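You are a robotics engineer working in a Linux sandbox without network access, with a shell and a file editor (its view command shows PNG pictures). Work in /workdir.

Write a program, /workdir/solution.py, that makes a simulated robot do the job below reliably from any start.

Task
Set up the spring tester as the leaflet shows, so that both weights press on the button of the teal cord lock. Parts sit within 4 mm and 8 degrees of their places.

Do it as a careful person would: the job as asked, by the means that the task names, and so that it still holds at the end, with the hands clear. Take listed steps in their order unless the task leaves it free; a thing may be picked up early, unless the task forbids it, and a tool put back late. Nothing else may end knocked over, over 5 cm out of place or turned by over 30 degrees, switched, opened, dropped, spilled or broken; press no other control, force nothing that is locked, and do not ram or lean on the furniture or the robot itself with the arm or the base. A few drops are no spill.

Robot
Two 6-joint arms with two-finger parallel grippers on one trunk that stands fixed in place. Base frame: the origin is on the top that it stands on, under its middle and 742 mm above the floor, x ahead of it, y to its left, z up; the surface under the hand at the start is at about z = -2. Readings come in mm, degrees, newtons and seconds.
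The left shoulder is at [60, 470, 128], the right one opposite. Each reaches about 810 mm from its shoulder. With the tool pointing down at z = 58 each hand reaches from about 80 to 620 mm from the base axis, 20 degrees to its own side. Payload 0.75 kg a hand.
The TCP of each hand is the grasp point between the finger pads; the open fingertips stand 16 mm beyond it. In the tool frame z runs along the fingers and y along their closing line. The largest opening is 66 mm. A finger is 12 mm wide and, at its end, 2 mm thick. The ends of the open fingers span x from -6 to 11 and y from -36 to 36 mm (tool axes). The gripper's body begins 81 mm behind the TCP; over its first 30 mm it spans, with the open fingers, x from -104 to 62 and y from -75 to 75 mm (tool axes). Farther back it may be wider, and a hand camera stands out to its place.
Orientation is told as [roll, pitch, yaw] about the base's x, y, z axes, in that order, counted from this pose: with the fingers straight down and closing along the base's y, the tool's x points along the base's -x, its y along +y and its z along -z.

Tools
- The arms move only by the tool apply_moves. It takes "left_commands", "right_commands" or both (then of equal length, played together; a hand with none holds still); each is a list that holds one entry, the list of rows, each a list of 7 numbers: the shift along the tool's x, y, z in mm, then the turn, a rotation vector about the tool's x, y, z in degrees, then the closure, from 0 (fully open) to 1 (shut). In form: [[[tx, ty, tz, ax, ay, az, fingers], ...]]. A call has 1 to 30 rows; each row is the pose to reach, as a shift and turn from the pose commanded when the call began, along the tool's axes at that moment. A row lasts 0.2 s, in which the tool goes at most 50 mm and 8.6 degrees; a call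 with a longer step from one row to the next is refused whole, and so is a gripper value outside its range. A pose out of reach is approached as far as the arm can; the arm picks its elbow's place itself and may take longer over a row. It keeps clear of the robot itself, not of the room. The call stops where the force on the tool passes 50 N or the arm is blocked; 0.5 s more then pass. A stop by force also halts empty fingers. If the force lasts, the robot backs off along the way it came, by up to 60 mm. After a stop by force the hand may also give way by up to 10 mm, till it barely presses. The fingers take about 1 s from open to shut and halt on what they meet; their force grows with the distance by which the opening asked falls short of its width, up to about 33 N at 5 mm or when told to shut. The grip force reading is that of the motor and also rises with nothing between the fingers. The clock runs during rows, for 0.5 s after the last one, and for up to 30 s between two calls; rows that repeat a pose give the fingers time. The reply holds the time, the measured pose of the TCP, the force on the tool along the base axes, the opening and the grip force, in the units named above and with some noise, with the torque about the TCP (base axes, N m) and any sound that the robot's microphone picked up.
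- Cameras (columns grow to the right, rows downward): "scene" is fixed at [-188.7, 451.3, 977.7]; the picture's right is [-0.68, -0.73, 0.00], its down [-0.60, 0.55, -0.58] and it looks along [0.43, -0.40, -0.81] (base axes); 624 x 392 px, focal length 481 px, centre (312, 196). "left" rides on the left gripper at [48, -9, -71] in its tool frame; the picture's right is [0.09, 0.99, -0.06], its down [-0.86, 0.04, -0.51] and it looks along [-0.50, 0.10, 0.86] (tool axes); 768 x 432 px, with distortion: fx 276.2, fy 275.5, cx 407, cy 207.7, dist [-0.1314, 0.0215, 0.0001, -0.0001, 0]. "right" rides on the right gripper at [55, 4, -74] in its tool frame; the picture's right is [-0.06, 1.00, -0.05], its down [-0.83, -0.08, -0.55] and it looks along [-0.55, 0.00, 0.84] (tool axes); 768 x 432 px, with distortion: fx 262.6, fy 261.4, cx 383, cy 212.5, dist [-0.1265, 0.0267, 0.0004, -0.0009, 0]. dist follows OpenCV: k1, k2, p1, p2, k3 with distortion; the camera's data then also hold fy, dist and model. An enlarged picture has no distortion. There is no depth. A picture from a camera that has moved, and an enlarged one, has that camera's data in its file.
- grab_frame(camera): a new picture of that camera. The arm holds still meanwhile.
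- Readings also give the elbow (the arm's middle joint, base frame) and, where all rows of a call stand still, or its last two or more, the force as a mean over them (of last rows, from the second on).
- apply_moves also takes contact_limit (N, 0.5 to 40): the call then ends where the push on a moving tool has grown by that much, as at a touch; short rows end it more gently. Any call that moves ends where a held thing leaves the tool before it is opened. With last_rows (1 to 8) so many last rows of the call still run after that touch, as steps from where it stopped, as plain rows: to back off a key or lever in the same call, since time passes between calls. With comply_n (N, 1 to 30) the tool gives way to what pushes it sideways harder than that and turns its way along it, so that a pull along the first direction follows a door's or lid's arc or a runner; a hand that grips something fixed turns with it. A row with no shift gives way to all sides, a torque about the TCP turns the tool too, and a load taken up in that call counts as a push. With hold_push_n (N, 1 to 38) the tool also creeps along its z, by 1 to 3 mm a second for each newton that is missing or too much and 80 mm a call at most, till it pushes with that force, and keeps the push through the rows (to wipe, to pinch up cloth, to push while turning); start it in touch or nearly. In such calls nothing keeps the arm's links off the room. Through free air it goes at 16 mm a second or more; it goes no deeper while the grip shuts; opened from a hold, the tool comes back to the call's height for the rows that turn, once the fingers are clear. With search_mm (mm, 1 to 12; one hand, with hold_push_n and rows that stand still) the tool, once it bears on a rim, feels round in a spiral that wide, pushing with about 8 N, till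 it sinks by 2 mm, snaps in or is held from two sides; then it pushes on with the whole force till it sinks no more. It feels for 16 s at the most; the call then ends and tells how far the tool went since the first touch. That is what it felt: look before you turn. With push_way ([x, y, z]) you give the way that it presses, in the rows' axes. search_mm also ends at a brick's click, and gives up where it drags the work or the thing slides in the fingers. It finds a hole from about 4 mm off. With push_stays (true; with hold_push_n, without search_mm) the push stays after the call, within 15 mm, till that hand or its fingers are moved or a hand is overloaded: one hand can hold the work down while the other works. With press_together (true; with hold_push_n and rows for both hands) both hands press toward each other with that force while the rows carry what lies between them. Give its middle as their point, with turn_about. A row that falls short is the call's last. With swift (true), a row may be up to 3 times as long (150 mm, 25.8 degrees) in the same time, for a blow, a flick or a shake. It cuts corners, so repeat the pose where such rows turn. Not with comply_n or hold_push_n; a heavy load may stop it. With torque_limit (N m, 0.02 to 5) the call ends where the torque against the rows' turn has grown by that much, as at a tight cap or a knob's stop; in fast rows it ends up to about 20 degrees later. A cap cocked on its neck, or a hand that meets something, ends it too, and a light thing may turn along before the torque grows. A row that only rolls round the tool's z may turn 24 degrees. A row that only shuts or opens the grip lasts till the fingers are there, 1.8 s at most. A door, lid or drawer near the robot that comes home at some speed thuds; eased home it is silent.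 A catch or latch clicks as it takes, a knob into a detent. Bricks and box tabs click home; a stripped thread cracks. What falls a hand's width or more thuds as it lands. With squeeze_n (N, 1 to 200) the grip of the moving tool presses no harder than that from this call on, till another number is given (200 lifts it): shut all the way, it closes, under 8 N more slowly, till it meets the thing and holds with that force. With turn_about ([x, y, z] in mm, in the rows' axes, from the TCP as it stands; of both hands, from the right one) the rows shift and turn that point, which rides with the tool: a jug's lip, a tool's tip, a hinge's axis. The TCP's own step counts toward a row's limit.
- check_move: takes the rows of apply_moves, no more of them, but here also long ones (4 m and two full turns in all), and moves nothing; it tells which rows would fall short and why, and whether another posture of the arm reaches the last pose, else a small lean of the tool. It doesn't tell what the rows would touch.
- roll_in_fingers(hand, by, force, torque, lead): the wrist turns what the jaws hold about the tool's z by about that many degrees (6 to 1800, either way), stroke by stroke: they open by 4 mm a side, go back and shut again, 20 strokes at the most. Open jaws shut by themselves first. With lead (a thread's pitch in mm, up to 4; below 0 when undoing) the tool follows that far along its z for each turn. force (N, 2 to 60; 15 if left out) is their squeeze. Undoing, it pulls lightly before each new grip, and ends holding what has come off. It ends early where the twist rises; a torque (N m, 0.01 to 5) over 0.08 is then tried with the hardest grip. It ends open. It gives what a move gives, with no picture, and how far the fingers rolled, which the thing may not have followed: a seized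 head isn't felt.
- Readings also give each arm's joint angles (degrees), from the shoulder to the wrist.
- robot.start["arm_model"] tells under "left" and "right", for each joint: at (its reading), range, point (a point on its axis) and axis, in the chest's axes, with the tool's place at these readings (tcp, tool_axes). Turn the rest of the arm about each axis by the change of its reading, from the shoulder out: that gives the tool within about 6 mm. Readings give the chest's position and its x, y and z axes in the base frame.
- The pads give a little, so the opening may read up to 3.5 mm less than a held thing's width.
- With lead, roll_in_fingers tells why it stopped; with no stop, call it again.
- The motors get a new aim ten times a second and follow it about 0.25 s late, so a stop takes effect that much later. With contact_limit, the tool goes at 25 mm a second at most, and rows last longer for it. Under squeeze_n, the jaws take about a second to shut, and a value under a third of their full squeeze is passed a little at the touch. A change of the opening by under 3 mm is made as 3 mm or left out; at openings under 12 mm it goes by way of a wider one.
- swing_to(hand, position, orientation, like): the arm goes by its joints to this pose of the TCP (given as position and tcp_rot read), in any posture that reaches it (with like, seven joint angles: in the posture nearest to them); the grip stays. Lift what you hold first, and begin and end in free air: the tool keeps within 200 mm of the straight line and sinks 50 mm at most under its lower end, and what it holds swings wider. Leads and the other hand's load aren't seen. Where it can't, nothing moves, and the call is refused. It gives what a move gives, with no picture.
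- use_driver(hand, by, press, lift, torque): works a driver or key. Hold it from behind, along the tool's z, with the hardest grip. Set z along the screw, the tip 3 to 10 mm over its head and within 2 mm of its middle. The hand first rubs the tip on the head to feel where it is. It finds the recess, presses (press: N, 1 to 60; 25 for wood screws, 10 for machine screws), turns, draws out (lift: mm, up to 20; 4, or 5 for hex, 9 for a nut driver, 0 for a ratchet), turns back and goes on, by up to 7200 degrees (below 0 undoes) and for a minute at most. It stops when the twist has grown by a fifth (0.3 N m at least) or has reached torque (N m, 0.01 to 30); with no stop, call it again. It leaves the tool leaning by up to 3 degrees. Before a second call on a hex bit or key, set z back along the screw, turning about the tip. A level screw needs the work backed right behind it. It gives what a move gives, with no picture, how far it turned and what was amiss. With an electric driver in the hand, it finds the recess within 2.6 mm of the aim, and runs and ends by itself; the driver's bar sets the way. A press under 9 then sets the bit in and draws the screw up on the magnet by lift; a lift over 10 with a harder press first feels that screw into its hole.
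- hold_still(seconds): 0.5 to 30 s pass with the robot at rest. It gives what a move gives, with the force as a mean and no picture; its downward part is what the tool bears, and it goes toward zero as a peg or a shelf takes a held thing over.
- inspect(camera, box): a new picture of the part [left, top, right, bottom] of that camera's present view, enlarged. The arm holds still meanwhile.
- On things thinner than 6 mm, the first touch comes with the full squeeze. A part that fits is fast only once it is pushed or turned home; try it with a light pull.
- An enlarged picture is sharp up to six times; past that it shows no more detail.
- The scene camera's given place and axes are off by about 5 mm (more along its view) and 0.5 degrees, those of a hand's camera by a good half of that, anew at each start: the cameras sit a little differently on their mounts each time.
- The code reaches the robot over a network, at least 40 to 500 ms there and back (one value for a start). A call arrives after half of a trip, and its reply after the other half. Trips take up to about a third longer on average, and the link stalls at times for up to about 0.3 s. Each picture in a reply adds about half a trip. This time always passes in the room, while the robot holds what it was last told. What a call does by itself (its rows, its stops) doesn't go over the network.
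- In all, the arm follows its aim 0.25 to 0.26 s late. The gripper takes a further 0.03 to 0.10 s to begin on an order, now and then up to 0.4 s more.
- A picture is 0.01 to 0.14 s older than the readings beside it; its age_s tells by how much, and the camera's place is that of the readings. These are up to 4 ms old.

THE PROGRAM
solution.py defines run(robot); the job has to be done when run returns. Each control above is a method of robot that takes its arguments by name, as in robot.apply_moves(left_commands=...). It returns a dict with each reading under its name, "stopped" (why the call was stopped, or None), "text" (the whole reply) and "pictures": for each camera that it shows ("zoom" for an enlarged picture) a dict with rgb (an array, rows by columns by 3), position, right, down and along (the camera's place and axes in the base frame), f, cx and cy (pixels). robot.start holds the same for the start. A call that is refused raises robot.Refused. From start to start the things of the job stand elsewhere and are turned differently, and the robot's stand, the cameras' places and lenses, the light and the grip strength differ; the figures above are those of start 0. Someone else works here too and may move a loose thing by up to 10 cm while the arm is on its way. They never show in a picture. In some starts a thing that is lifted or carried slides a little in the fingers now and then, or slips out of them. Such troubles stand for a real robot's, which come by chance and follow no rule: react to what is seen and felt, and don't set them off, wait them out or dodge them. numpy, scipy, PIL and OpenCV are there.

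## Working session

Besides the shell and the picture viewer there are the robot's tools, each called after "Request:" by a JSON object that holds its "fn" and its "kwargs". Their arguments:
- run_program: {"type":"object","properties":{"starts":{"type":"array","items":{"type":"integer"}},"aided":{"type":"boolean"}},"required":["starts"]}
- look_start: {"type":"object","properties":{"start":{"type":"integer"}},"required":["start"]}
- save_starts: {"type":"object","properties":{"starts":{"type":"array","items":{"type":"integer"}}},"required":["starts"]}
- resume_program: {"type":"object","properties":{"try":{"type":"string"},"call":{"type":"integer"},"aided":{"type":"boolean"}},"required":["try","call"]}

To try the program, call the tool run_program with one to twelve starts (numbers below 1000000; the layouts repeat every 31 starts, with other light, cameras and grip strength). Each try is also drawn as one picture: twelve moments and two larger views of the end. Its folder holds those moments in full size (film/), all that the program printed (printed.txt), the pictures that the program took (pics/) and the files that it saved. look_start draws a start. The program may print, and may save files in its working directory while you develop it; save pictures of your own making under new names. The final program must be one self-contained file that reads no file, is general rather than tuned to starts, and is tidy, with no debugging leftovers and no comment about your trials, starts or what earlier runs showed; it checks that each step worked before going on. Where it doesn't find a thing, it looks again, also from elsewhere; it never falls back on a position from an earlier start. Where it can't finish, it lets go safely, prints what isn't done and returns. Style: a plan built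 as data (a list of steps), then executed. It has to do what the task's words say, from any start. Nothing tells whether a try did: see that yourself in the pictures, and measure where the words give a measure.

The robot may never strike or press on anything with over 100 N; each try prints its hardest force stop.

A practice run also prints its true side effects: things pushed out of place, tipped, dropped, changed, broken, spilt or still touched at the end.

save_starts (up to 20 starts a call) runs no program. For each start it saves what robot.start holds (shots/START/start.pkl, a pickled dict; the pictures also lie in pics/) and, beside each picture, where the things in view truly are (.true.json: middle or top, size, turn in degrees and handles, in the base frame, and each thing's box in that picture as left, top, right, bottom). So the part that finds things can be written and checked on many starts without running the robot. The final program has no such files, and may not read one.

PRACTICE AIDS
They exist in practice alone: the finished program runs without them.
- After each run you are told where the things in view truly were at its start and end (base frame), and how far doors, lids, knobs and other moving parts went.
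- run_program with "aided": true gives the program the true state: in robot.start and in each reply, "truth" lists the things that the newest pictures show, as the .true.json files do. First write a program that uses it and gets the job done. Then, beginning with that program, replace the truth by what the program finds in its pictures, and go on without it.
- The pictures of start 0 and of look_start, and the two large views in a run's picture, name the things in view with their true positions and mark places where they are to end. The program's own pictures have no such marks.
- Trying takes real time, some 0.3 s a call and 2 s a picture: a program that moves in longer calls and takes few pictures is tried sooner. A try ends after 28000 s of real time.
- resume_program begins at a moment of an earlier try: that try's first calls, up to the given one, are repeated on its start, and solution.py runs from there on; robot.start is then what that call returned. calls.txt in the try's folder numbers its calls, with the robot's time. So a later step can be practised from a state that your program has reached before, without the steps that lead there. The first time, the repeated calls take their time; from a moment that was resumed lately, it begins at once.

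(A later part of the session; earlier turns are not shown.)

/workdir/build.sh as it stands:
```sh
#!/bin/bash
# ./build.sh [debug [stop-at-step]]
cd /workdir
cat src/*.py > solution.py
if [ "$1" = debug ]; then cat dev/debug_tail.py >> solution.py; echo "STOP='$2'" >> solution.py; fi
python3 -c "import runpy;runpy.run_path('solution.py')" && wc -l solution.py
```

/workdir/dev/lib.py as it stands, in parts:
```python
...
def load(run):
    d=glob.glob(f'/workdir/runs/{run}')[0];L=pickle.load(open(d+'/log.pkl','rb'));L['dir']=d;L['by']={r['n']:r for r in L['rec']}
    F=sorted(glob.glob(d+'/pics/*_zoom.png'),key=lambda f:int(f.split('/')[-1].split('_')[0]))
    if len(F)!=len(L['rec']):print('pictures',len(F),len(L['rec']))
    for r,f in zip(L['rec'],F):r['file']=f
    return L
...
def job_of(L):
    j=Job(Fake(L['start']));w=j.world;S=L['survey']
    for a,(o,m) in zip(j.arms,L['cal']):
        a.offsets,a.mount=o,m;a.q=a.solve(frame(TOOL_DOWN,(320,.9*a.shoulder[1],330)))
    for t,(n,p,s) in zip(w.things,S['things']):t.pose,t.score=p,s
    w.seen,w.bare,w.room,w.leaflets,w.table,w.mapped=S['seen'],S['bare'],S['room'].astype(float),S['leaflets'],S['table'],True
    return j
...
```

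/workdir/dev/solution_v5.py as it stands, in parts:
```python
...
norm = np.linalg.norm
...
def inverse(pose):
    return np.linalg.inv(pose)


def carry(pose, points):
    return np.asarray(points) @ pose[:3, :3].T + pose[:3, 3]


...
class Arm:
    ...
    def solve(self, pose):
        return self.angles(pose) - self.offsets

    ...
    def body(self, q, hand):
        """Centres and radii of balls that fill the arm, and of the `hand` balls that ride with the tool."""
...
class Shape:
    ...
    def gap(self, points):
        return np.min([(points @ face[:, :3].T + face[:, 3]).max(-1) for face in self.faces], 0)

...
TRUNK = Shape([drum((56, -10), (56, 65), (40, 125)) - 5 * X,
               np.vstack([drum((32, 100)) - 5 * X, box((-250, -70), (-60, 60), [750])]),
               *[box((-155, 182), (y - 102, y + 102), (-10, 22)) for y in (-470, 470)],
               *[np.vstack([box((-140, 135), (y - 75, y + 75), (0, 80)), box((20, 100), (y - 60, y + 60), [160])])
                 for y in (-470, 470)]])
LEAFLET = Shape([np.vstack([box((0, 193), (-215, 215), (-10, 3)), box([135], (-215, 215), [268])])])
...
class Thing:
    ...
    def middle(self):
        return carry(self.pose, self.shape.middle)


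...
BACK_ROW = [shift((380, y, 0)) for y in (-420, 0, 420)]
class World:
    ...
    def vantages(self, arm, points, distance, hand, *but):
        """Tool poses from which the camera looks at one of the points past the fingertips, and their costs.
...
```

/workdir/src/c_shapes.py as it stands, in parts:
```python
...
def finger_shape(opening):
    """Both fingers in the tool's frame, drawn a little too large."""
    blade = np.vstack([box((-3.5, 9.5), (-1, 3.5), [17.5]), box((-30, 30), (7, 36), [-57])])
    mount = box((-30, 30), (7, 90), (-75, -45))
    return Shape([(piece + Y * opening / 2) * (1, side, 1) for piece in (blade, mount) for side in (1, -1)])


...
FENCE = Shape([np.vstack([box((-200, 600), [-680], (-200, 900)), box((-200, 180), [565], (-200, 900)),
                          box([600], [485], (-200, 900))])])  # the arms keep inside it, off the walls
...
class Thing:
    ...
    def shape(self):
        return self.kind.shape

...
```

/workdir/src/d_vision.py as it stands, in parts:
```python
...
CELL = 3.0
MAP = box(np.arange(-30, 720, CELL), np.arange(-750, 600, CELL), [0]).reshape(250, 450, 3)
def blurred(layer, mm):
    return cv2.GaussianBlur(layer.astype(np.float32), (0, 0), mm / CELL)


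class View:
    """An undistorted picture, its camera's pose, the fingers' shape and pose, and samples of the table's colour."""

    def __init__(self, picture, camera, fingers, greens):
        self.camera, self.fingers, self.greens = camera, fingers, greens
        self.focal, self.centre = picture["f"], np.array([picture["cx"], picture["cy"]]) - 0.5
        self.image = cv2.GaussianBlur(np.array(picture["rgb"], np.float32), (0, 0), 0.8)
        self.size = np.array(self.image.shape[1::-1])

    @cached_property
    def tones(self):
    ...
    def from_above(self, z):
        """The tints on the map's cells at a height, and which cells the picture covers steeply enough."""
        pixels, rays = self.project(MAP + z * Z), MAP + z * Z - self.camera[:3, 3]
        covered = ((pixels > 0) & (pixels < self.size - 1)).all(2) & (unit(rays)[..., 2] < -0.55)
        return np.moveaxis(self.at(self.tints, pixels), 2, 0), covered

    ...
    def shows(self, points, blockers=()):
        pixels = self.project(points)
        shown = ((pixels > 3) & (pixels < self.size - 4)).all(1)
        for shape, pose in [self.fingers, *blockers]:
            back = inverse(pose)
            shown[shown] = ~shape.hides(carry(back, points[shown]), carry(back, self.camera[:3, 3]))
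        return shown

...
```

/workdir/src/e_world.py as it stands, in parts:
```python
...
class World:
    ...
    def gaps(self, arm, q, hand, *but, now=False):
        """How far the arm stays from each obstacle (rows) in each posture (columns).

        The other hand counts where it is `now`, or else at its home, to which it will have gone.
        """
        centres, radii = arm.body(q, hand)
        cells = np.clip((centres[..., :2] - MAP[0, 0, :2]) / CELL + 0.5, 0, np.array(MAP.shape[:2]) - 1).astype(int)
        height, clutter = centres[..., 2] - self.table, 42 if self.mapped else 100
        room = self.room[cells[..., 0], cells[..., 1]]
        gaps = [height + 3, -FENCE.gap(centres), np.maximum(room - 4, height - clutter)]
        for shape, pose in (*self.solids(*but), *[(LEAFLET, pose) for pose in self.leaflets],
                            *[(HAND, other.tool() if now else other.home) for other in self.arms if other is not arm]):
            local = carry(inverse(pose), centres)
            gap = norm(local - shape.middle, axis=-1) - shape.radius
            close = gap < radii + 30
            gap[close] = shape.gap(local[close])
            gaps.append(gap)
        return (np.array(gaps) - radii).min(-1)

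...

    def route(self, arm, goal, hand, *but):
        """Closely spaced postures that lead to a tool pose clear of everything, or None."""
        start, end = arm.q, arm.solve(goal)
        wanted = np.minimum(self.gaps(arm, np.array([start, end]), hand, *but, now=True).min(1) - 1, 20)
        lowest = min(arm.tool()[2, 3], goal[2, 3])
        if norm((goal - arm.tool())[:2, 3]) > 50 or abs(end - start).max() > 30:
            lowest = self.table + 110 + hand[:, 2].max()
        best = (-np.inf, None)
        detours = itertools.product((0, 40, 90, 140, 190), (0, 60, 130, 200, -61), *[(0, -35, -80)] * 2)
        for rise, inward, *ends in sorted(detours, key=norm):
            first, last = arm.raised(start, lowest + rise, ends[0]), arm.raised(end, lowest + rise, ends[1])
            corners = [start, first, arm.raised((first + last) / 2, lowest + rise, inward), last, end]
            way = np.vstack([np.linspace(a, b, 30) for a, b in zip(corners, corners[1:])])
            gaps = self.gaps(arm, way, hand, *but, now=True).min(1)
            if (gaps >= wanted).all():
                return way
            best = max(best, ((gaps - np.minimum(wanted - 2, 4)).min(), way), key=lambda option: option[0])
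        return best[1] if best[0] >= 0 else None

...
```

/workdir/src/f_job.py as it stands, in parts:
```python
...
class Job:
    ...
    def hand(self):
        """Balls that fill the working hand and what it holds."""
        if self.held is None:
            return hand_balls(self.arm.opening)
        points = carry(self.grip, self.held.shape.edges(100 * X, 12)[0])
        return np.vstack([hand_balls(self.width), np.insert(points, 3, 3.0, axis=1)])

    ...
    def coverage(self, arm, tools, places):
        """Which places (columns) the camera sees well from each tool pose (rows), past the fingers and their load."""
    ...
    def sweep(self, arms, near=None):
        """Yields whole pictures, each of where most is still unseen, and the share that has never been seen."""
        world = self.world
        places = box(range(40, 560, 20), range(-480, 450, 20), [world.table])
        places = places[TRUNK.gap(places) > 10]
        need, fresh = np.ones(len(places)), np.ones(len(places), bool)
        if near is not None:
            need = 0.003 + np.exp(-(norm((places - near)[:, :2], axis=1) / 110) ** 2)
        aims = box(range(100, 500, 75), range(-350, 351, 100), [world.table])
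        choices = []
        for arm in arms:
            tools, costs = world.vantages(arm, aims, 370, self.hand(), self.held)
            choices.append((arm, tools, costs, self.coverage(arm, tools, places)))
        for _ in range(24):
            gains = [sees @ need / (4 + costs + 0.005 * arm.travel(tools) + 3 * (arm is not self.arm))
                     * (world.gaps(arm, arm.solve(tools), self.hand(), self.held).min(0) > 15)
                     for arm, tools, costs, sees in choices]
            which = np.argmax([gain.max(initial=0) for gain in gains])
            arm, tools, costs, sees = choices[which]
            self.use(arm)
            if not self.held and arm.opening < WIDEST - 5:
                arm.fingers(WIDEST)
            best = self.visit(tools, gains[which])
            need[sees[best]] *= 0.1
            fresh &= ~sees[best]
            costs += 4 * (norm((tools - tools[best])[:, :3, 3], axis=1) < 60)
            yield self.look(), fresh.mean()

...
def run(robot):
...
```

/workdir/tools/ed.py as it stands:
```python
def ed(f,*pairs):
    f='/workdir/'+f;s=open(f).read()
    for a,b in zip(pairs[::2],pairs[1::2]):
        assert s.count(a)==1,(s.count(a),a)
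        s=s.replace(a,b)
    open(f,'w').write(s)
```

```bash
cd /workdir; sed -n 60,180p runs/057_start3017/debug.txt | grep -v "examine\|settle\|line\|grip" | cut -c1-160
```

```text
STEP find the parts call 114 t 243.1 cpu 36
  go 115 left [180.  49. 285.] [-73. -57.  39.  -7. 109. -74.] off [-0.1 -0.6 -0.5]
  go 140 left [330. 149. 285.] [-50. -59.  42.  -5. 111. -51.] off [-1.9 -1.  -1.5]
  go 145 left [381. 249. 269.] [-41. -77.  70.   9.  87. -38.] off [ 0.7 -2.1 -0.9]
  go 149 left [251. -47. 266.] [ -68.  -57.   48.  -10.   70. -155.] off [ 0.6  1.1 -0.7]
  go 156 left [320. 423. 330.] [-13. -93.  75.   3. 106. -11.] off [ 0.1  0.6 -0.1]
  go 157 right [ 322. -345.  276.] [ 31. -88.  81. -11. 106. -62.] off [ 1.2 -0.1  0.1]
  go 160 right [ 470. -253.  276.] [  30.  -62.   48.   -8.   99. -152.] off [-0.8  0.5 -0.4]
   sync 164 right [0.49 0.82 0.06] 0.8999999999999773
  TROUBLE 164 the right arm fell short of its goal
  go 165 right [ 320. -153.  276.] [  55.  -72.   62.  -11.   98. -128.] off [ 0.1  0.1 -1.1]
  go 168 right [170. -53. 276.] [  80.  -65.   52.  -13.  105. -104.] off [-0.1 -1.3 -1. ]
  go 172 right [ 384. -147.  261.] [ 48. -63.  52. -10.  98.  46.] off [-1.1  0.6 -3. ]
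  go 175 right [105. -47. 276.] [ 79. -64.  49.   7. 109.  80.] off [ 1.4 -0.9  4. ]
  go 178 right [ 320. -423.  330.] [ 10. -94.  75.  -3. 112.   9.] off [-0.8  0.3  0.6]
  go 179 left [249. 245. 285.] [-57. -85.  76.   9. 105.  37.] off [ 0.2  0.1 -0. ]
  go 182 left [319. 202. 269.] [-54. -77.  69.  13.  94. -81.] off [0.6 0.1 0.4]
  go 185 left [168.  -4. 269.] [-83. -54.  37.  11.  98. -49.] off [ 1.  -0.1 -0.6]
  go 188 left [381. 249. 269.] [-41. -78.  70.   9.  87. -38.] off [-1.3 -0.7  0.1]
  go 191 left [320. 423. 330.] [-13. -94.  75.   3. 106. -11.] off [-1.3  1.1  0.2]
  go 193 right [ 470. -253.  276.] [  30.  -62.   48.   -8.   99. -152.] off [ 0.9 -0.1 -0.5]
  go 196 right [ 245. -253.  276.] [  55.  -97.   88.  -11.   96. -127.] off [-0.5 -0.6  2.1]
  LEAFLETS [array([501., 150.,  -4.,   0.,   0.,  -2.]), array([ 372., -741.,   -4.,    0.,    0.,    2.])]
STEP nest into the base's pocket call 198 t 442.3 cpu 108
  plan nest left 1.1 lean 7.0 [-82. -64. 102.   5.  42.  -7.] None 0.9 s
  go 200 right [ 320. -423.  330.] [ 10. -94.  75.  -3. 112.   9.] off [-0.3 -0.5 -0.4]
  go 202 left [139.  82.  46.] [-82. -66. 100.   5.  47.  -7.] off [ 0.3 -1.1  0.1]
   sight 204 nest True 0.77 [-2.86 -3.16  3.53  0.01  0.43  0.07] at [136.1  80.4   4.7] z[-0.01 -0.01  1.  ]
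  plan nest left 0.6 lean 7.0 [-83. -64. 101.   4.  43.  -7.] None 0.8 s
  go 215 left [314. 137.  55.] [-56. -64.  94.   3.  49.  -3.] off [-0.3 -1.2 -0.1]
   sight 217 base True 0.78 [ 0.98  0.35  0.26  0.06 -0.08  0.04] at [314.4 138.3   5.7] z[-0. -0.  1.]
   sight 222 base True 0.79 [-0.09  0.38  0.06  0.01 -0.    0.06] at [314.3 138.7   5.8] z[-0. -0.  1.]
   sight 239 base True 0.8 [ 0.17 -0.17 -0.3   0.02 -0.01 -0.01] at [314.4 138.5   5.5] z[-0. -0.  1.]
   sight 240 nest True 0.68 [-0.01  0.46  0.57  0.4   0.06  0.  ] at [314.4 139.   17.1] z[-0.   -0.01  1.  ]
STEP cord lock into the nest, button up call 240 t 517.5 cpu 113
  plan cord lock right 9.1 lean -29.0 [  57.  -38.   63.  -12.   40. -164.] (array([ 96.  , 114.  ,  -3.53]), array([0., 0., 1.])) 24.3 s
  go 241 left [320. 423. 330.] [-14. -93.  75.   3. 106. -11.] off [-0.  -0.7 -0.1]
  go 244 right [411.  28.  37.] [  57.  -40.   62.  -11.   43. -165.] off [ 0.1  0.3 -0.5]
   sight 246 cord lock True 0.67 [-4.64  2.37  1.   -0.01  0.01  0.4 ] at [416.8  41.1  -0.8] z[-0.7  -0.72  0.02]
  plan cord lock right 8.0 lean -29.0 [  57.  -38.   63.  -12.   40. -164.] (array([ 96.  , 114.  ,  -3.53]), array([0., 0., 1.])) 24.0 s
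  go 258 right [105. 109.  51.] [  68.  -31.   59.   63.   74. -112.] off [-0.3 -1.  -1.1]
  plan cord lock left 1.0 lean 7.0 [-88. -70. 110.   5.  41. -12.] None 1.0 s
  go 272 right [ 320. -423.  330.] [ 10. -94.  75.  -3. 112.   9.] off [-0.5 -0.2 -0.6]
  go 274 left [ 96. 115.  58.] [-88. -74. 108.   5.  47. -12.] off [-0.4  0.  -0.7]
   sight 276 cord lock True 0.73 [ 3.47 -4.43 -1.91 -0.34 -0.05 -0.01] at [ 99.5 111.2   4.1] z[-0.  0.  1.]
  plan cord lock left 0.6 lean 8.0 [-88. -69. 109.   5.  40. -11.] None 1.0 s
  go 288 left [315. 137.  68.] [-56. -65.  93.   4.  52.  -3.] off [-0.2 -2.8 -1.4]
   sight 290 base True 0.73 [-0.25  0.16  0.18 -0.25  0.05  0.01] at [314.2 138.7   5.7] z[-0.  0.  1.]
   sight 295 base True 0.74 [ 0.07 -0.04  0.05 -0.01  0.01 -0.01] at [314.2 138.6   5.7] z[-0.  0.  1.]
   sight 314 base True 0.74 [-0.15 -0.27  0.04  0.06 -0.04 -0.05] at [314.1 138.4   5.8] z[-0.  0.  1.]
   sight 315 cord lock True 0.72 [-0.73  0.11  0.84 -1.05 -0.37 -0.  ] at [313.4 138.5  25.6] z[-0.01  0.02  1.  ]
STEP first post into the base call 315 t 704.5 cpu 168
  plan post left 0.7 lean -7.0 [-43. -92. 128.   1.  59. -12.] None 1.3 s
```

```bash
cd /workdir; cat dev/tsurvey2.py; python - <<'E'
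import json,glob,numpy as np
P={}
for f in glob.glob('/workdir/shots/*/pics/*.true.json'):
    T=json.load(open(f));T=T if isinstance(T,list) else T['things']
    for x in T:
        if x['name'] in('tester base','brass nest','cord lock','tester post','guide bridge','push rod','ring weight','tester rack'):
            P[(int(f.split('/')[3])%31,x['name'],round(x['centre'][0]/20),round(x['centre'][1]/20))]=x['centre'][:2]
A=np.array(list(P.values()));r=np.hypot(*A.T)
print(len(A),A.min(0),A.max(0),np.percentile(r,[50,90,99,100]))
E
```

```text
exec(open('/workdir/dev/lib.py').read())
from multiprocessing import Pool
def one(run):
  L=load(run);out=[run]
  for mode in('old','new'):
    j=job_of(L);w=j.world;w.workers=j.arms;true=w.leaflets
    w.mapped=False;w.room*=0;w.leaflets=BACK_ROW
    for t in w.things[1:]:t.score=0
    worst=[999];t0=time.process_time()
    def visit(tools,merits):
        b=merits.argmax();j.arm.q=j.arm.solve(tools[b])
        c,r=j.arm.body(j.arm.q[None],j.hand());worst.append(min((LEAFLET.gap(carry(inverse(p),c))-r).min() for p in true));return b
    j.visit=visit;j.look=lambda:None;n0=None;j.use=lambda a:setattr(j,'arm',a)
    for n,(v,u) in enumerate(j.sweep(j.arms)):
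        if mode=='new':w.leaflets=BACK_ROW+true
        else:w.gaps=lambda arm,q,*a,**k:np.full((1,len(q)),99.)
        if u<.04:n0=n+1;break
    out+=['|',mode,n0,round(u,3),round(min(worst)),round(time.process_time()-t0),'s']
  return out
D={}
for f in sorted(glob.glob('/workdir/runs/0[3-5]*/log.pkl')):
    d=f.split('/')[-2]
    if 'LEAFLETS' in open(f[:-7]+'debug.txt').read():D[int(d.split('start')[1])%31]=d
K=[14,3,8,10,18,23,0,21]
with Pool(2) as p:
    for k,o in zip(K,p.imap(one,[D[k] for k in K])):print(k,*o,flush=True)
310 [  25. -430.] [470. 443.] [335.26222461 444.78023763 530.28676126 576.55008455]
```

```bash
cd /workdir; python - <<'E'
exec(open('/workdir/tools/ed.py').read())
ed('src/f_job.py','''        places = places[TRUNK.gap(places) > 10]
''','''        places = places[(TRUNK.gap(places) > 10) & (norm(places, axis=1) < 620)]
''','''            tools, costs = world.vantages(arm, aims, 370, self.hand(), self.held)
''','''            tools, costs = world.vantages(arm, aims, 370, self.hand(), self.held)
            costs += (np.maximum(norm(tools[:, :2, 3], axis=1) - 380, 0) / 20) ** 2  # unseen leaflets may stand far out
''')
E
cat > dev/tsurvey3.py <<'E'
exec(open('/workdir/dev/lib.py').read())
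from multiprocessing import Pool
TRUE,M=pickle.load(open('/workdir/dev/leafmaps.pkl','rb'))
NEW=Job.sweep;G={};exec(open('/workdir/dev/solution_v5.py').read(),G);OLD=G['Job'].sweep
def one(run):
  L=load(run);out=[run];k=int(run.split('start')[1])%31
  for mode,sw in(('old',OLD),('new',NEW)):
    j=job_of(L);w=j.world;w.workers=j.arms;true=TRUE[k].values()
    w.mapped=False;w.room*=0;w.leaflets=BACK_ROW
    parts=np.array([t.middle() for t in w.things if t.pose is not None]);cnt=np.zeros(len(parts),int)
    for t in w.things[1:]:t.score=0
    worst=[];R=[]
    def visit(tools,merits):
        b=merits.argmax();j.arm.q=j.arm.solve(tools[b]);R.append(round(norm(tools[b,:2,3])));cnt[:]+=j.coverage(j.arm,tools[b:b+1],parts)[0]
        c,r=j.arm.body(j.arm.q[None],j.hand());worst.append(min((LEAFLET.gap(carry(inverse(p),c))-r).min() for p in true));return b
    j.visit=visit;j.look=lambda:None;n0=None;j.use=lambda a:setattr(j,'arm',a)
    for n,(v,u) in enumerate(sw(j,j.arms)):
        if u<.04 and not n0:n0=n+1
    out+=['|',mode,'views',n0,'unseen',round(u,3),'gap',round(min(worst[:n0])),round(min(worst)),'r',max(R[:n0]),max(R),'least',cnt.min()]
  return out
D={int(m[0].split('start')[1])%31:m[0] for m in M}
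K=sorted(D)
with Pool(2) as p:
    for k,o in zip(K,p.imap(one,[D[k] for k in K])):print(k,*o,flush=True)
E
time timeout 560 python dev/tsurvey3.py
```

```text
0 052_start2046 | old views 8 unseen 0.0 gap 164 110 r 479 584 least 3 | new views 9 unseen 0.0 gap 203 161 r 388 421 least 3
1 052_start2047 | old views 15 unseen 0.001 gap 92 92 r 535 535 least 2 | new views 14 unseen 0.0 gap 206 206 r 380 436 least 2
2 052_start2048 | old views 10 unseen 0.0 gap 102 102 r 523 539 least 2 | new views 11 unseen 0.0 gap 206 206 r 398 402 least 1
3 030_start127 | old views 12 unseen 0.0 gap 53 53 r 534 587 least 3 | new views 9 unseen 0.0 gap 150 112 r 388 435 least 3
4 057_start1089 | old views 12 unseen 0.0 gap 36 36 r 521 535 least 2 | new views 12 unseen 0.0 gap 158 158 r 385 431 least 2
5 052_start2051 | old views 11 unseen 0.0 gap 76 76 r 527 533 least 2 | new views 12 unseen 0.0 gap 122 122 r 408 408 least 2
6 052_start2052 | old views 17 unseen 0.004 gap 74 74 r 532 532 least 1 | new views 20 unseen 0.011 gap 161 134 r 400 436 least 1
7 052_start2053 | old views 11 unseen 0.0 gap 74 62 r 474 587 least 3 | new views 10 unseen 0.0 gap 104 91 r 376 402 least 3
8 052_start2054 | old views 13 unseen 0.0 gap 46 30 r 536 561 least 2 | new views 14 unseen 0.003 gap 108 108 r 410 410 least 1
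9 057_start3016 | old views 10 unseen 0.0 gap 153 111 r 493 568 least 2 | new views 11 unseen 0.0 gap 189 158 r 399 433 least 3
10 031_start134 | old views 10 unseen 0.0 gap 45 8 r 474 558 least 3 | new views 9 unseen 0.0 gap 94 94 r 382 404 least 1
11 049_start1096 | old views 16 unseen 0.002 gap 67 67 r 535 566 least 2 | new views 18 unseen 0.005 gap 183 183 r 395 432 least 2
12 042_start1066 | old views 10 unseen 0.0 gap 59 59 r 537 537 least 2 | new views 10 unseen 0.0 gap 168 149 r 379 403 least 2
14 030_start107 | old views 12 unseen 0.0 gap 13 8 r 506 562 least 2 | new views 11 unseen 0.0 gap 45 20 r 388 415 least 1
16 057_start1008 | old views 14 unseen 0.0 gap 72 72 r 489 554 least 1 | new views 16 unseen 0.002 gap 89 81 r 402 416 least 2
17 057_start1009 | old views 10 unseen 0.0 gap 117 12 r 465 578 least 3 | new views 9 unseen 0.0 gap 169 135 r 391 405 least 3
18 049_start1041 | old views 12 unseen 0.0 gap 61 61 r 565 565 least 2 | new views 13 unseen 0.0 gap 151 127 r 392 402 least 2
19 057_start1011 | old views 11 unseen 0.0 gap 55 55 r 566 566 least 2 | new views 11 unseen 0.0 gap 146 146 r 395 399 least 2
20 042_start1074 | old views 9 unseen 0.0 gap 167 90 r 481 570 least 3 | new views 9 unseen 0.0 gap 209 183 r 380 403 least 4
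21 049_start1013 | old views 10 unseen 0.0 gap 92 86 r 474 534 least 1 | new views 10 unseen 0.0 gap 181 136 r 382 406 least 0
23 052_start2069 | old views 10 unseen 0.0 gap 60 27 r 534 589 least 2 | new views 10 unseen 0.0 gap 189 123 r 406 410 least 2
24 057_start1109 | old views 10 unseen 0.0 gap 129 128 r 496 561 least 2 | new views 9 unseen 0.0 gap 162 162 r 383 401 least 2
25 057_start3001 | old views 9 unseen 0.0 gap 21 21 r 530 567 least 3 | new views 8 unseen 0.0 gap 138 138 r 398 398 least 2
26 035_start26 | old views 10 unseen 0.0 gap 130 108 r 531 531 least 2 | new views 8 unseen 0.0 gap 188 156 r 381 435 least 2
27 057_start1050 | old views 11 unseen 0.0 gap 83 20 r 509 559 least 2 | new views 10 unseen 0.0 gap 129 73 r 385 419 least 2
28 057_start1113 | old views 11 unseen 0.0 gap 115 109 r 482 556 least 3 | new views 10 unseen 0.0 gap 157 157 r 400 420 least 3
29 049_start1021 | old views 15 unseen 0.001 gap 52 52 r 534 558 least 2 | new views 13 unseen 0.0 gap 161 146 r 391 404 least 2
30 057_start1053 | old views 10 unseen 0.0 gap 155 109 r 484 538 least 2 | new views 9 unseen 0.0 gap 163 145 r 387 427 least 2
real	4m58.108s
user	9m21.338s
sys	0m17.721s
```

```bash
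cd /workdir; python - <<'E'
exec(open('/workdir/tools/ed.py').read())
ed('src/f_job.py','''            costs += (np.maximum(norm(tools[:, :2, 3], axis=1) - 380, 0) / 20) ** 2  # unseen leaflets may stand far out
''','''            costs += (np.maximum(norm(tools[:, :2, 3], axis=1) - 400, 0) / 28) ** 2  # leaflets may stand unseen far out
''')
s=open('dev/tsurvey3.py').read()
s=s.replace("'least',cnt.min()]","'least',cnt.min(),parts[cnt.argmin(),:2].round()]").replace("K=sorted(D)","K=[2,6,8,10,11,14,16,17,21,25,27]").replace("(('old',OLD),('new',NEW))","(('new',NEW),)")
open('dev/tsurvey3.py','w').write(s)
E
time timeout 560 python dev/tsurvey3.py; awk 'length>120' src/*.py
```

```text
2 052_start2048 | new views 10 unseen 0.0 gap 177 177 r 443 443 least 3 [ 382. -108.]
6 052_start2052 | new views 17 unseen 0.007 gap 126 126 r 436 437 least 2 [325. 195.]
8 052_start2054 | new views 11 unseen 0.001 gap 108 81 r 442 442 least 2 [ 329. -159.]
10 031_start134 | new views 11 unseen 0.0 gap 82 38 r 406 436 least 3 [312. 137.]
11 049_start1096 | new views 14 unseen 0.001 gap 171 136 r 432 441 least 0 [370. 194.]
14 030_start107 | new views 11 unseen 0.0 gap 24 24 r 412 444 least 2 [313. 259.]
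16 057_start1008 | new views 14 unseen 0.0 gap 81 81 r 416 450 least 2 [330.  52.]
17 057_start1009 | new views 9 unseen 0.0 gap 169 135 r 409 417 least 3 [206. -41.]
21 049_start1013 | new views 12 unseen 0.0 gap 129 129 r 434 443 least 0 [369. 445.]
25 057_start3001 | new views 8 unseen 0.0 gap 114 86 r 414 443 least 2 [  75. -150.]
27 057_start1050 | new views 10 unseen 0.0 gap 86 80 r 421 445 least 2 [335.  39.]
real	0m59.577s
user	1m50.141s
sys	0m4.804s
```

```bash
cd /workdir; python - <<'E'
exec(open('/workdir/tools/ed.py').read())
ed('src/f_job.py','''            costs += (np.maximum(norm(tools[:, :2, 3], axis=1) - 400, 0) / 28) ** 2  # leaflets may stand unseen far out
''','','''        places = places[(TRUNK.gap(places) > 10) & (norm(places, axis=1) < 620)]
''','''        places = places[TRUNK.gap(places) > 10]
''','''                     * (world.gaps(arm, arm.solve(tools), self.hand(), self.held).min(0) > 15)
                     for arm, tools, costs, sees in choices]
''','''                     * world.safety(arm, tools, self.hand(), self.held) for arm, tools, costs, sees in choices]
''')
ed('src/e_world.py','''        cells = np.clip((centres[..., :2] - MAP[0, 0, :2]) / CELL + 0.5, 0, np.array(MAP.shape[:2]) - 1).astype(int)
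''','','''        room = self.room[cells[..., 0], cells[..., 1]]
        gaps = [height + 3, -FENCE.gap(centres), np.maximum(room - 4, height - clutter)]
''','''        gaps = [height + 3, -FENCE.gap(centres), np.maximum(below(self.room, centres) - 4, height - clutter)]
''','''    def route(self, arm''','''    def safety(self, arm, tools, hand, *but):
        """Nil for tool poses close to an obstacle, and low where the table under them hasn't been seen bare."""
        clear = self.gaps(arm, arm.solve(tools), hand, *but).min(0) > 15
        return clear * (0.05 + below(blurred(self.bare, 50), tools[:, :3, 3]) ** 3)

    def route(self, arm''')
ed('src/d_vision.py','''

class View:''','''

def below(layer, points):
    """What a layer of the map holds under each point."""
    cells = np.clip((points[..., :2] - MAP[0, 0, :2]) / CELL + 0.5, 0, np.array(MAP.shape[:2]) - 1).astype(int)
    return layer[cells[..., 0], cells[..., 1]]


class View:''')
s=open('dev/tsurvey3.py').read()
s=s.replace("    worst=[];R=[]\n","    worst=[];R=[];fs,fb=w.seen,w.bare;w.seen=fs&False;w.bare=fb&False\n")
s=s.replace("        c,r=j.arm.body","        v=View(j.arm.lens,tools[b]@j.arm.mount,(finger_shape(66),tools[b]),[]);cov=v.from_above(w.table)[1];cov[cov]=v.shows(MAP[cov]+w.table*Z);w.seen|=cov&fs;w.bare|=cov&fb\n        c,r=j.arm.body")
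s=s.replace("K=[2,6,8,10,11,14,16,17,21,25,27]","D[10]='057_start3017';K=sorted(D)")
open('dev/tsurvey3.py','w').write(s)
E
grep -n "below\b" src/*.py; time timeout 570 python dev/tsurvey3.py; awk 'length>120' src/*.py
```

```text
src/d_vision.py:12:def below(layer, points):
src/e_world.py:119:        gaps = [height + 3, -FENCE.gap(centres), np.maximum(below(self.room, centres) - 4, height - clutter)]
src/e_world.py:163:        return clear * (0.05 + below(blurred(self.bare, 50), tools[:, :3, 3]) ** 3)
0 052_start2046 | new views 9 unseen 0.0 gap 151 69 r 475 584 least 2 [348. 324.]
1 052_start2047 | new views 15 unseen 0.001 gap 91 91 r 565 565 least 2 [427. 282.]
2 052_start2048 | new views 12 unseen 0.0 gap 115 115 r 570 588 least 2 [228. 284.]
3 030_start127 | new views 12 unseen 0.0 gap 53 53 r 582 582 least 2 [ 241. -160.]
4 057_start1089 | new views 12 unseen 0.0 gap 44 44 r 500 571 least 2 [ 359. -114.]
5 052_start2051 | new views 12 unseen 0.0 gap 135 64 r 533 572 least 3 [287. 210.]
6 052_start2052 | new views 18 unseen 0.007 gap 99 99 r 560 560 least 1 [325. 195.]
7 052_start2053 | new views 11 unseen 0.0 gap 62 62 r 559 560 least 2 [202. 194.]
8 052_start2054 | new views 14 unseen 0.002 gap 111 111 r 554 590 least 2 [323. -58.]
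9 057_start3016 | new views 11 unseen 0.0 gap 153 101 r 566 566 least 2 [221. 244.]
10 057_start3017 | new views 10 unseen 0.0 gap 50 -2 r 534 534 least 2 [226. 289.]
11 049_start1096 | new views 18 unseen 0.007 gap 121 121 r 574 574 least 1 [ 167. -218.]
12 042_start1066 | new views 11 unseen 0.0 gap 103 62 r 555 591 least 2 [ 78. 129.]
14 030_start107 | new views 12 unseen 0.0 gap 2 2 r 534 540 least 1 [313. 259.]
16 057_start1008 | new views 16 unseen 0.0 gap 53 53 r 593 593 least 1 [ 57. 272.]
17 057_start1009 | new views 11 unseen 0.0 gap 121 21 r 481 572 least 1 [311. 166.]
18 049_start1041 | new views 15 unseen 0.001 gap 85 50 r 565 583 least 2 [363. 257.]
19 057_start1011 | new views 11 unseen 0.0 gap 96 37 r 529 582 least 3 [276. -10.]
20 042_start1074 | new views 10 unseen 0.0 gap 167 101 r 570 590 least 2 [333. 311.]
21 049_start1013 | new views 13 unseen 0.0 gap 92 92 r 479 581 least 0 [369. 445.]
23 052_start2069 | new views 13 unseen 0.0 gap 47 41 r 536 558 least 2 [281. 223.]
24 057_start1109 | new views 10 unseen 0.0 gap 135 122 r 561 582 least 4 [215.  84.]
25 057_start3001 | new views 9 unseen 0.0 gap 21 21 r 530 533 least 3 [219. 260.]
26 035_start26 | new views 11 unseen 0.0 gap 141 92 r 564 584 least 2 [ 396. -119.]
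27 057_start1050 | new views 12 unseen 0.0 gap 31 18 r 475 584 least 1 [ 33. -95.]
28 057_start1113 | new views 11 unseen 0.0 gap 114 71 r 523 581 least 2 [313.  65.]
29 049_start1021 | new views 15 unseen 0.002 gap 87 47 r 564 587 least 2 [210.  50.]
30 057_start1053 | new views 11 unseen 0.0 gap 103 72 r 537 588 least 2 [352. 169.]
real	3m17.058s
user	6m15.256s
sys	0m8.424s
```

```bash
cd /workdir; python - <<'E'
import json,glob,numpy as np
P={}
for f in glob.glob('/workdir/shots/*/pics/*.true.json'):
    T=json.load(open(f));T=T if isinstance(T,list) else T['things']
    for x in T:
        if x['name'] in('tester base','brass nest','cord lock','tester post','guide bridge','push rod','ring weight','tester rack'):
            c=x['centre']
            if np.hypot(*c[:2])>440 or c[1]<-230:P[(int(f.split('/')[3])%31,x['name'],round(c[0]/40),round(c[1]/40))]=c[:2]
for k in sorted(P):print(k[:2],P[k])
E
sed -n '/STEP find/,/LEAFLETS/p' runs/049_start1013/debug.txt | cut -c1-130
```

```text
(0, 'tester post') [308.0, 350.0]
(0, 'tester post') [354.0, 368.0]
(0, 'tester rack') [346.0, 320.0]
(1, 'push rod') [429.0, 281.0]
(1, 'ring weight') [446.0, 79.0]
(1, 'tester post') [324.0, 320.0]
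(3, 'cord lock') [408.0, 285.0]
(3, 'tester post') [284.0, 374.0]
(3, 'tester post') [316.0, 335.0]
(4, 'brass nest') [171.0, -275.0]
(4, 'guide bridge') [357.0, -231.0]
(6, 'brass nest') [279.0, -241.0]
(7, 'ring weight') [245.0, -274.0]
(9, 'ring weight') [316.0, -242.0]
(9, 'ring weight') [378.0, -322.0]
(11, 'guide bridge') [279.0, -243.0]
(11, 'ring weight') [62.0, -263.0]
(13, 'ring weight') [77.0, -259.0]
(14, 'tester post') [288.0, 412.0]
(14, 'tester post') [337.0, 408.0]
(14, 'tester rack') [309.0, 368.0]
(16, 'push rod') [297.0, 331.0]
(16, 'ring weight') [174.0, -286.0]
(17, 'guide bridge') [236.0, -430.0]
(17, 'ring weight') [298.0, -265.0]
(18, 'push rod') [346.0, 402.0]
(18, 'tester post') [331.0, 298.0]
(18, 'tester post') [380.0, 307.0]
(18, 'tester rack') [363.0, 261.0]
(19, 'ring weight') [310.0, -263.0]
(20, 'guide bridge') [470.0, 221.0]
(20, 'tester post') [303.0, 355.0]
(20, 'tester post') [353.0, 359.0]
(20, 'tester rack') [331.0, 315.0]
(21, 'tester post') [329.0, 414.0]
(21, 'tester post') [369.0, 443.0]
(21, 'tester rack') [374.0, 395.0]
(22, 'brass nest') [263.0, -231.0]
(23, 'ring weight') [432.0, -247.0]
(26, 'cord lock') [259.0, 418.0]
(26, 'tester post') [390.0, 311.0]
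(26, 'tester post') [439.0, 304.0]
(26, 'tester rack') [408.0, 266.0]
(28, 'guide bridge') [304.0, -242.0]
(30, 'cord lock') [335.0, 314.0]
(30, 'guide bridge') [182.0, -295.0]
STEP find the parts call 92 t 197.5 cpu 25
  go 93 left [253.  59. 279.] [-61. -57.  40.  -9. 105. -93.] off [ 0.8 -0.6 -3.3]
   examine 96 rack 0.77 at [376.1 399.2  -1.4] z[-0.01 -0.    1.  ]
   examine 97 bridge 0.74 at [145.   -3.7  -2.5] z[-0.01 -0.01  1.  ] err [ 2.  -0.7 -2.5]
   examine 98 weight 0.82 at [267.3 157.1  -2. ] z[-0.    0.03  1.  ] err [ 1.3  1.1 -4. ]
   examine 99 weight 0.8 at [285.1 -20.3  -3.4] z[ 0.01 -0.02  1.  ] err [ 3.1 -0.3 -5.4]
   examine 100 weight 0.14 at [531.5 237.8  14.7] z[0.46 0.89 0.02] err [265.5  81.8  12.7]
   examine 101 weight 0.13 at [350.6 245.3  28.6] z[ 0.22  0.98 -0.  ] err [84.6 89.3 26.6]
   examine 102 push rod 0.76 at [336.6  68.7  37.3] z[-0.  0.  1.] err [ 1.6  0.7 -1.7]
   examine 103 push rod 0.08 at [-31.6 259.3  14.9] z[0.12 0.99 0.05] err [-366.6  191.3  -24.1]
   examine 104 push rod 0.21 at [479.4 152.8  26.6] z[ 0.82 -0.13  0.56] err [144.4  84.8 -12.4]
   examine 105 push rod 0.12 at [ 433.9 -313.4   37.8] z[-0.01 -0.    1.  ] err [  98.9 -381.4   -1.2]
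   examine 106 nest 0.73 at [204.2 121.7   0.1] z[ 0. -0.  1.] err [ 1.2 -0.3 -0.9]
   examine 107 nest 0.07 at [408.8 371.5  28. ] z[ 0.02  0.05 -1.  ] err [205.8 249.5  27. ]
   examine 108 nest 0.18 at [371.3 324.6   4.8] z[-0.68  0.74 -0.02] err [168.3 202.6   3.8]
   examine 109 post -0.04 at [430.1 370.9  28.2] z[-0.01 -0.    1.  ] err [ 60.1 -72.1  -6.8]
   examine 110 post 0.15 at [384.3 354.9  26.1] z[-0.04  0.03  1.  ] err [ 55.3 -59.1  -8.9]
   examine 111 post 0.16 at [340.5 238.8  14.9] z[0.04 0.88 0.47] err [  11.5 -175.2  -20.1]
   examine 112 post 0.28 at [334.9 195.5  24. ] z[0.12 0.9  0.42] err [   5.9 -218.5  -11. ]
   examine 113 post 0.1 at [503.3 124.9  -6.5] z[0.11 0.99 0.02] err [ 174.3 -289.1  -41.5]
   examine 114 post 0.16 at [ 549.6 -359.6    3.1] z[0.84 0.2  0.5 ] err [ 220.6 -773.6  -31.9]
   examine 115 cord lock 0.6 at [216.1  60.5  -7.9] z[-0.22 -0.97  0.01] err [ 2.1  0.5 -6.9]
  go 116 left [317. 110. 264.] [-60. -61.  49.  12. 101. -86.] off [1.8 1.2 0.5]
   examine 119 post 0.07 at [342.9 235.6  40.4] z[0.01 0.01 1.  ] err [  13.9 -178.4    5.4]
   examine 120 post 0.24 at [334.  196.   29.5] z[0.05 0.86 0.5 ] err [   5.  -218.    -5.5]
   examine 121 post 0.19 at [474.1  35.   20.4] z[ 0.01 -0.    1.  ] err [ 145.1 -379.   -14.6]
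   examine 122 post 0.19 at [477.2 -99.3   0.2] z[ 0.78 -0.27  0.57] err [ 148.2 -513.3  -34.8]
  go 123 left [107.  56. 279.] [-80. -65.  52.  -9. 104. -80.] off [ 0.8  1.3 -0.1]
   examine 126 post 0.35 at [330.  218.8  23.7] z[-0.13  0.9   0.41] err [   1.  -195.2  -11.3]
   examine 127 post 0.09 at [ 190.  -380.2    2.6] z[-0.09 -0.86  0.51] err [-139.  -794.2  -32.4]
   examine 128 post 0.34 at [323.8 195.2  26.9] z[-0.41 -0.82  0.4 ] err [  -5.2 -218.8   -8.1]
   examine 129 post 0.27 at [ 568.8 -105.5    3.7] z[-0.28 -0.96  0.08] err [ 239.8 -519.5  -31.3]
  go 130 left [392. 210. 264.] [-44. -68.  59.  11.  95. -70.] off [-1.  -0.   0.8]
   examine 133 post 0.03 at [408.7 379.4  28.2] z[-0.   -0.01  1.  ] err [ 38.7 -63.6  -6.8]
   examine 134 post 0.09 at [371.8 359.4  31.5] z[ 0.01 -0.01  1.  ] err [ 42.8 -54.6  -3.5]
   examine 135 post 0.63 at [368.5 445.5  34.4] z[ 0. -0.  1.] err [-1.5  2.5 -0.6]
   examine 136 post 0.67 at [328.3 415.2  34.9] z[ 0. -0.  1.] err [-0.7  1.2 -0.1]
   examine 137 post 0.3 at [340.8 238.8  16.2] z[0.17 0.99 0.03] err [  11.8 -175.2  -18.8]
   examine 138 post 0.25 at [340.5 217.6  40.7] z[0.   0.02 1.  ] err [  11.5 -196.4    5.7]
   examine 139 post 0.16 at [327.2 442.2   2.2] z[ 0.01 -1.   -0.09] err [ -1.8  28.2 -32.8]
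   examine 140 post 0.17 at [509.9 240.9   8.7] z[-0.07  0.9   0.44] err [ 139.9 -202.1  -26.3]
  go 141 left [320. 423. 330.] [-11. -94.  75.   1. 108. -10.] off [ 0.3 -1.   0.2]
  go 142 right [ 328. -251.  274.] [ 39. -74.  64.  -1. 109.  10.] off [-1.2  1.1  1.1]
  go 145 right [ 394. -199.  258.] [ 40. -71.  64.  -4.  87.  11.] off [ 1.7 -1.5 -2. ]
  go 148 right [ 178. -251.  274.] [ 58. -93.  86.   3. 106.  30.] off [ 1.1 -0.1 -0.3]
  go 151 right [ 394. -299.  258.] [ 28. -82.  78.  -2.  85.  -2.] off [-1.6  0.5 -1.1]
  go 154 right [ 320. -423.  330.] [ 11. -94.  75.  -2. 109.  12.] off [-0.7  0.2  0.3]
  go 155 left [257. 256. 279.] [-44. -87.  79.  -6. 104. -43.] off [ 0.2 -1.1 -0.1]
  go 158 left [383. 356. 264.] [-23. -89.  83.   5.  85. -21.] off [-1.9  0.   0.6]
  LEAFLETS [array([ 372., -459.,   -8.,    0.,    0.,  -28.]), array([483., 114.,  -8.,   0.,   0.,  -8.])]
```

```bash
cd /workdir; python - <<'E'
exec(open('/workdir/tools/ed.py').read())
ed('src/f_job.py','''                     * world.safety(arm, tools, self.hand(), self.held) for arm, tools, costs, sees in choices]
''','''                     * (world.gaps(arm, arm.solve(tools), self.hand(), self.held).min(0) > 15)
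                     for arm, tools, costs, sees in choices]
''')
ed('src/e_world.py','''        height, clutter = centres''','''        cells = np.clip((centres[..., :2] - MAP[0, 0, :2]) / CELL + 0.5, 0, np.array(MAP.shape[:2]) - 1).astype(int)
        height, clutter = centres''','''        gaps = [height + 3, -FENCE.gap(centres), np.maximum(below(self.room, centres) - 4, height - clutter)]
''','''        room = self.room[cells[..., 0], cells[..., 1]]
        gaps = [height + 3, -FENCE.gap(centres), np.maximum(room - 4, height - clutter)]
''','''    def safety(self, arm, tools, hand, *but):
        """Nil for tool poses close to an obstacle, and low where the table under them hasn't been seen bare."""
        clear = self.gaps(arm, arm.solve(tools), hand, *but).min(0) > 15
        return clear * (0.05 + below(blurred(self.bare, 50), tools[:, :3, 3]) ** 3)

''','')
ed('src/d_vision.py','''def below(layer, points):
    """What a layer of the map holds under each point."""
    cells = np.clip((points[..., :2] - MAP[0, 0, :2]) / CELL + 0.5, 0, np.array(MAP.shape[:2]) - 1).astype(int)
    return layer[cells[..., 0], cells[..., 1]]


''','')
E
./build.sh; diff solution.py dev/solution_v5.py && echo same as v5
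python - <<'E'
exec(open('/workdir/tools/ed.py').read())
ed('src/f_job.py','''        places = places[TRUNK.gap(places) > 10]
''','''        places = places[(TRUNK.gap(places) > 10) & (norm(places, axis=1) < 630)]
''','''            tools, costs = world.vantages(arm, aims, 370, self.hand(), self.held)
            choices.append((arm, tools, costs, self.coverage(arm, tools, places)))
''','''            tools, costs = world.vantages(arm, aims, 370, self.hand(), self.held)
            far_out = np.maximum(norm(tools[:, :2, 3] - (0, 50), axis=1) - 410, 0)  # where a leaflet may stand unseen
            choices.append((arm, tools, costs + (far_out / 28) ** 2, self.coverage(arm, tools, places)))
''')
E
time timeout 570 python dev/tsurvey3.py; awk 'length>120' src/*.py
```

```text
1497 solution.py
same as v5
0 052_start2046 | new views 8 unseen 0.0 gap 164 152 r 479 480 least 3 [ 84. 133.]
1 052_start2047 | new views 13 unseen 0.0 gap 178 178 r 434 491 least 2 [231.  80.]
2 052_start2048 | new views 11 unseen 0.0 gap 177 177 r 443 443 least 2 [228. 284.]
3 030_start127 | new views 11 unseen 0.0 gap 150 105 r 418 479 least 3 [ 241. -160.]
4 057_start1089 | new views 13 unseen 0.0 gap 158 158 r 442 479 least 3 [154. -59.]
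5 052_start2051 | new views 12 unseen 0.0 gap 130 130 r 440 482 least 2 [287. 210.]
6 052_start2052 | new views 18 unseen 0.007 gap 154 123 r 437 490 least 1 [ 414. -148.]
7 052_start2053 | new views 10 unseen 0.0 gap 68 68 r 410 437 least 3 [202. 194.]
8 052_start2054 | new views 13 unseen 0.0 gap 81 81 r 442 476 least 2 [329. 155.]
9 057_start3016 | new views 10 unseen 0.0 gap 153 153 r 418 479 least 3 [ 397. -153.]
10 057_start3017 | new views 11 unseen 0.0 gap 142 47 r 414 473 least 3 [ 416. -106.]
11 049_start1096 | new views 15 unseen 0.0 gap 183 171 r 490 490 least 2 [260. -78.]
12 042_start1066 | new views 11 unseen 0.0 gap 143 114 r 440 475 least 1 [335. 257.]
14 030_start107 | new views 12 unseen 0.0 gap 40 10 r 413 473 least 1 [335. 408.]
16 057_start1008 | new views 15 unseen 0.001 gap 81 78 r 416 476 least 2 [191.  61.]
17 057_start1009 | new views 9 unseen 0.0 gap 166 135 r 397 477 least 3 [ 238. -435.]
18 049_start1041 | new views 14 unseen 0.001 gap 151 106 r 441 447 least 1 [348. 398.]
19 057_start1011 | new views 12 unseen 0.0 gap 146 146 r 413 444 least 1 [ 301. -265.]
20 042_start1074 | new views 10 unseen 0.0 gap 183 183 r 442 474 least 3 [310. 100.]
21 049_start1013 | new views 11 unseen 0.0 gap 165 126 r 429 461 least 0 [369. 445.]
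23 052_start2069 | new views 12 unseen 0.0 gap 139 139 r 409 474 least 3 [169.  -4.]
24 057_start1109 | new views 10 unseen 0.0 gap 149 149 r 413 441 least 2 [366. 192.]
25 057_start3001 | new views 8 unseen 0.0 gap 114 76 r 414 461 least 3 [  54. -202.]
26 035_start26 | new views 9 unseen 0.0 gap 176 140 r 441 481 least 1 [ 396. -119.]
27 057_start1050 | new views 11 unseen 0.0 gap 115 53 r 414 459 least 2 [ 33. -95.]
28 057_start1113 | new views 11 unseen 0.0 gap 112 112 r 452 467 least 2 [313.  65.]
29 049_start1021 | new views 16 unseen 0.0 gap 126 97 r 410 491 least 1 [173. 314.]
30 057_start1053 | new views 9 unseen 0.0 gap 129 129 r 442 486 least 3 [ 221. -205.]
real	3m22.663s
user	6m15.852s
sys	0m14.280s
```

```bash
cd /workdir; ./build.sh; cp solution.py dev/solution_v6.py; ./build.sh debug
```

```text
1498 solution.py
1595 solution.py
```

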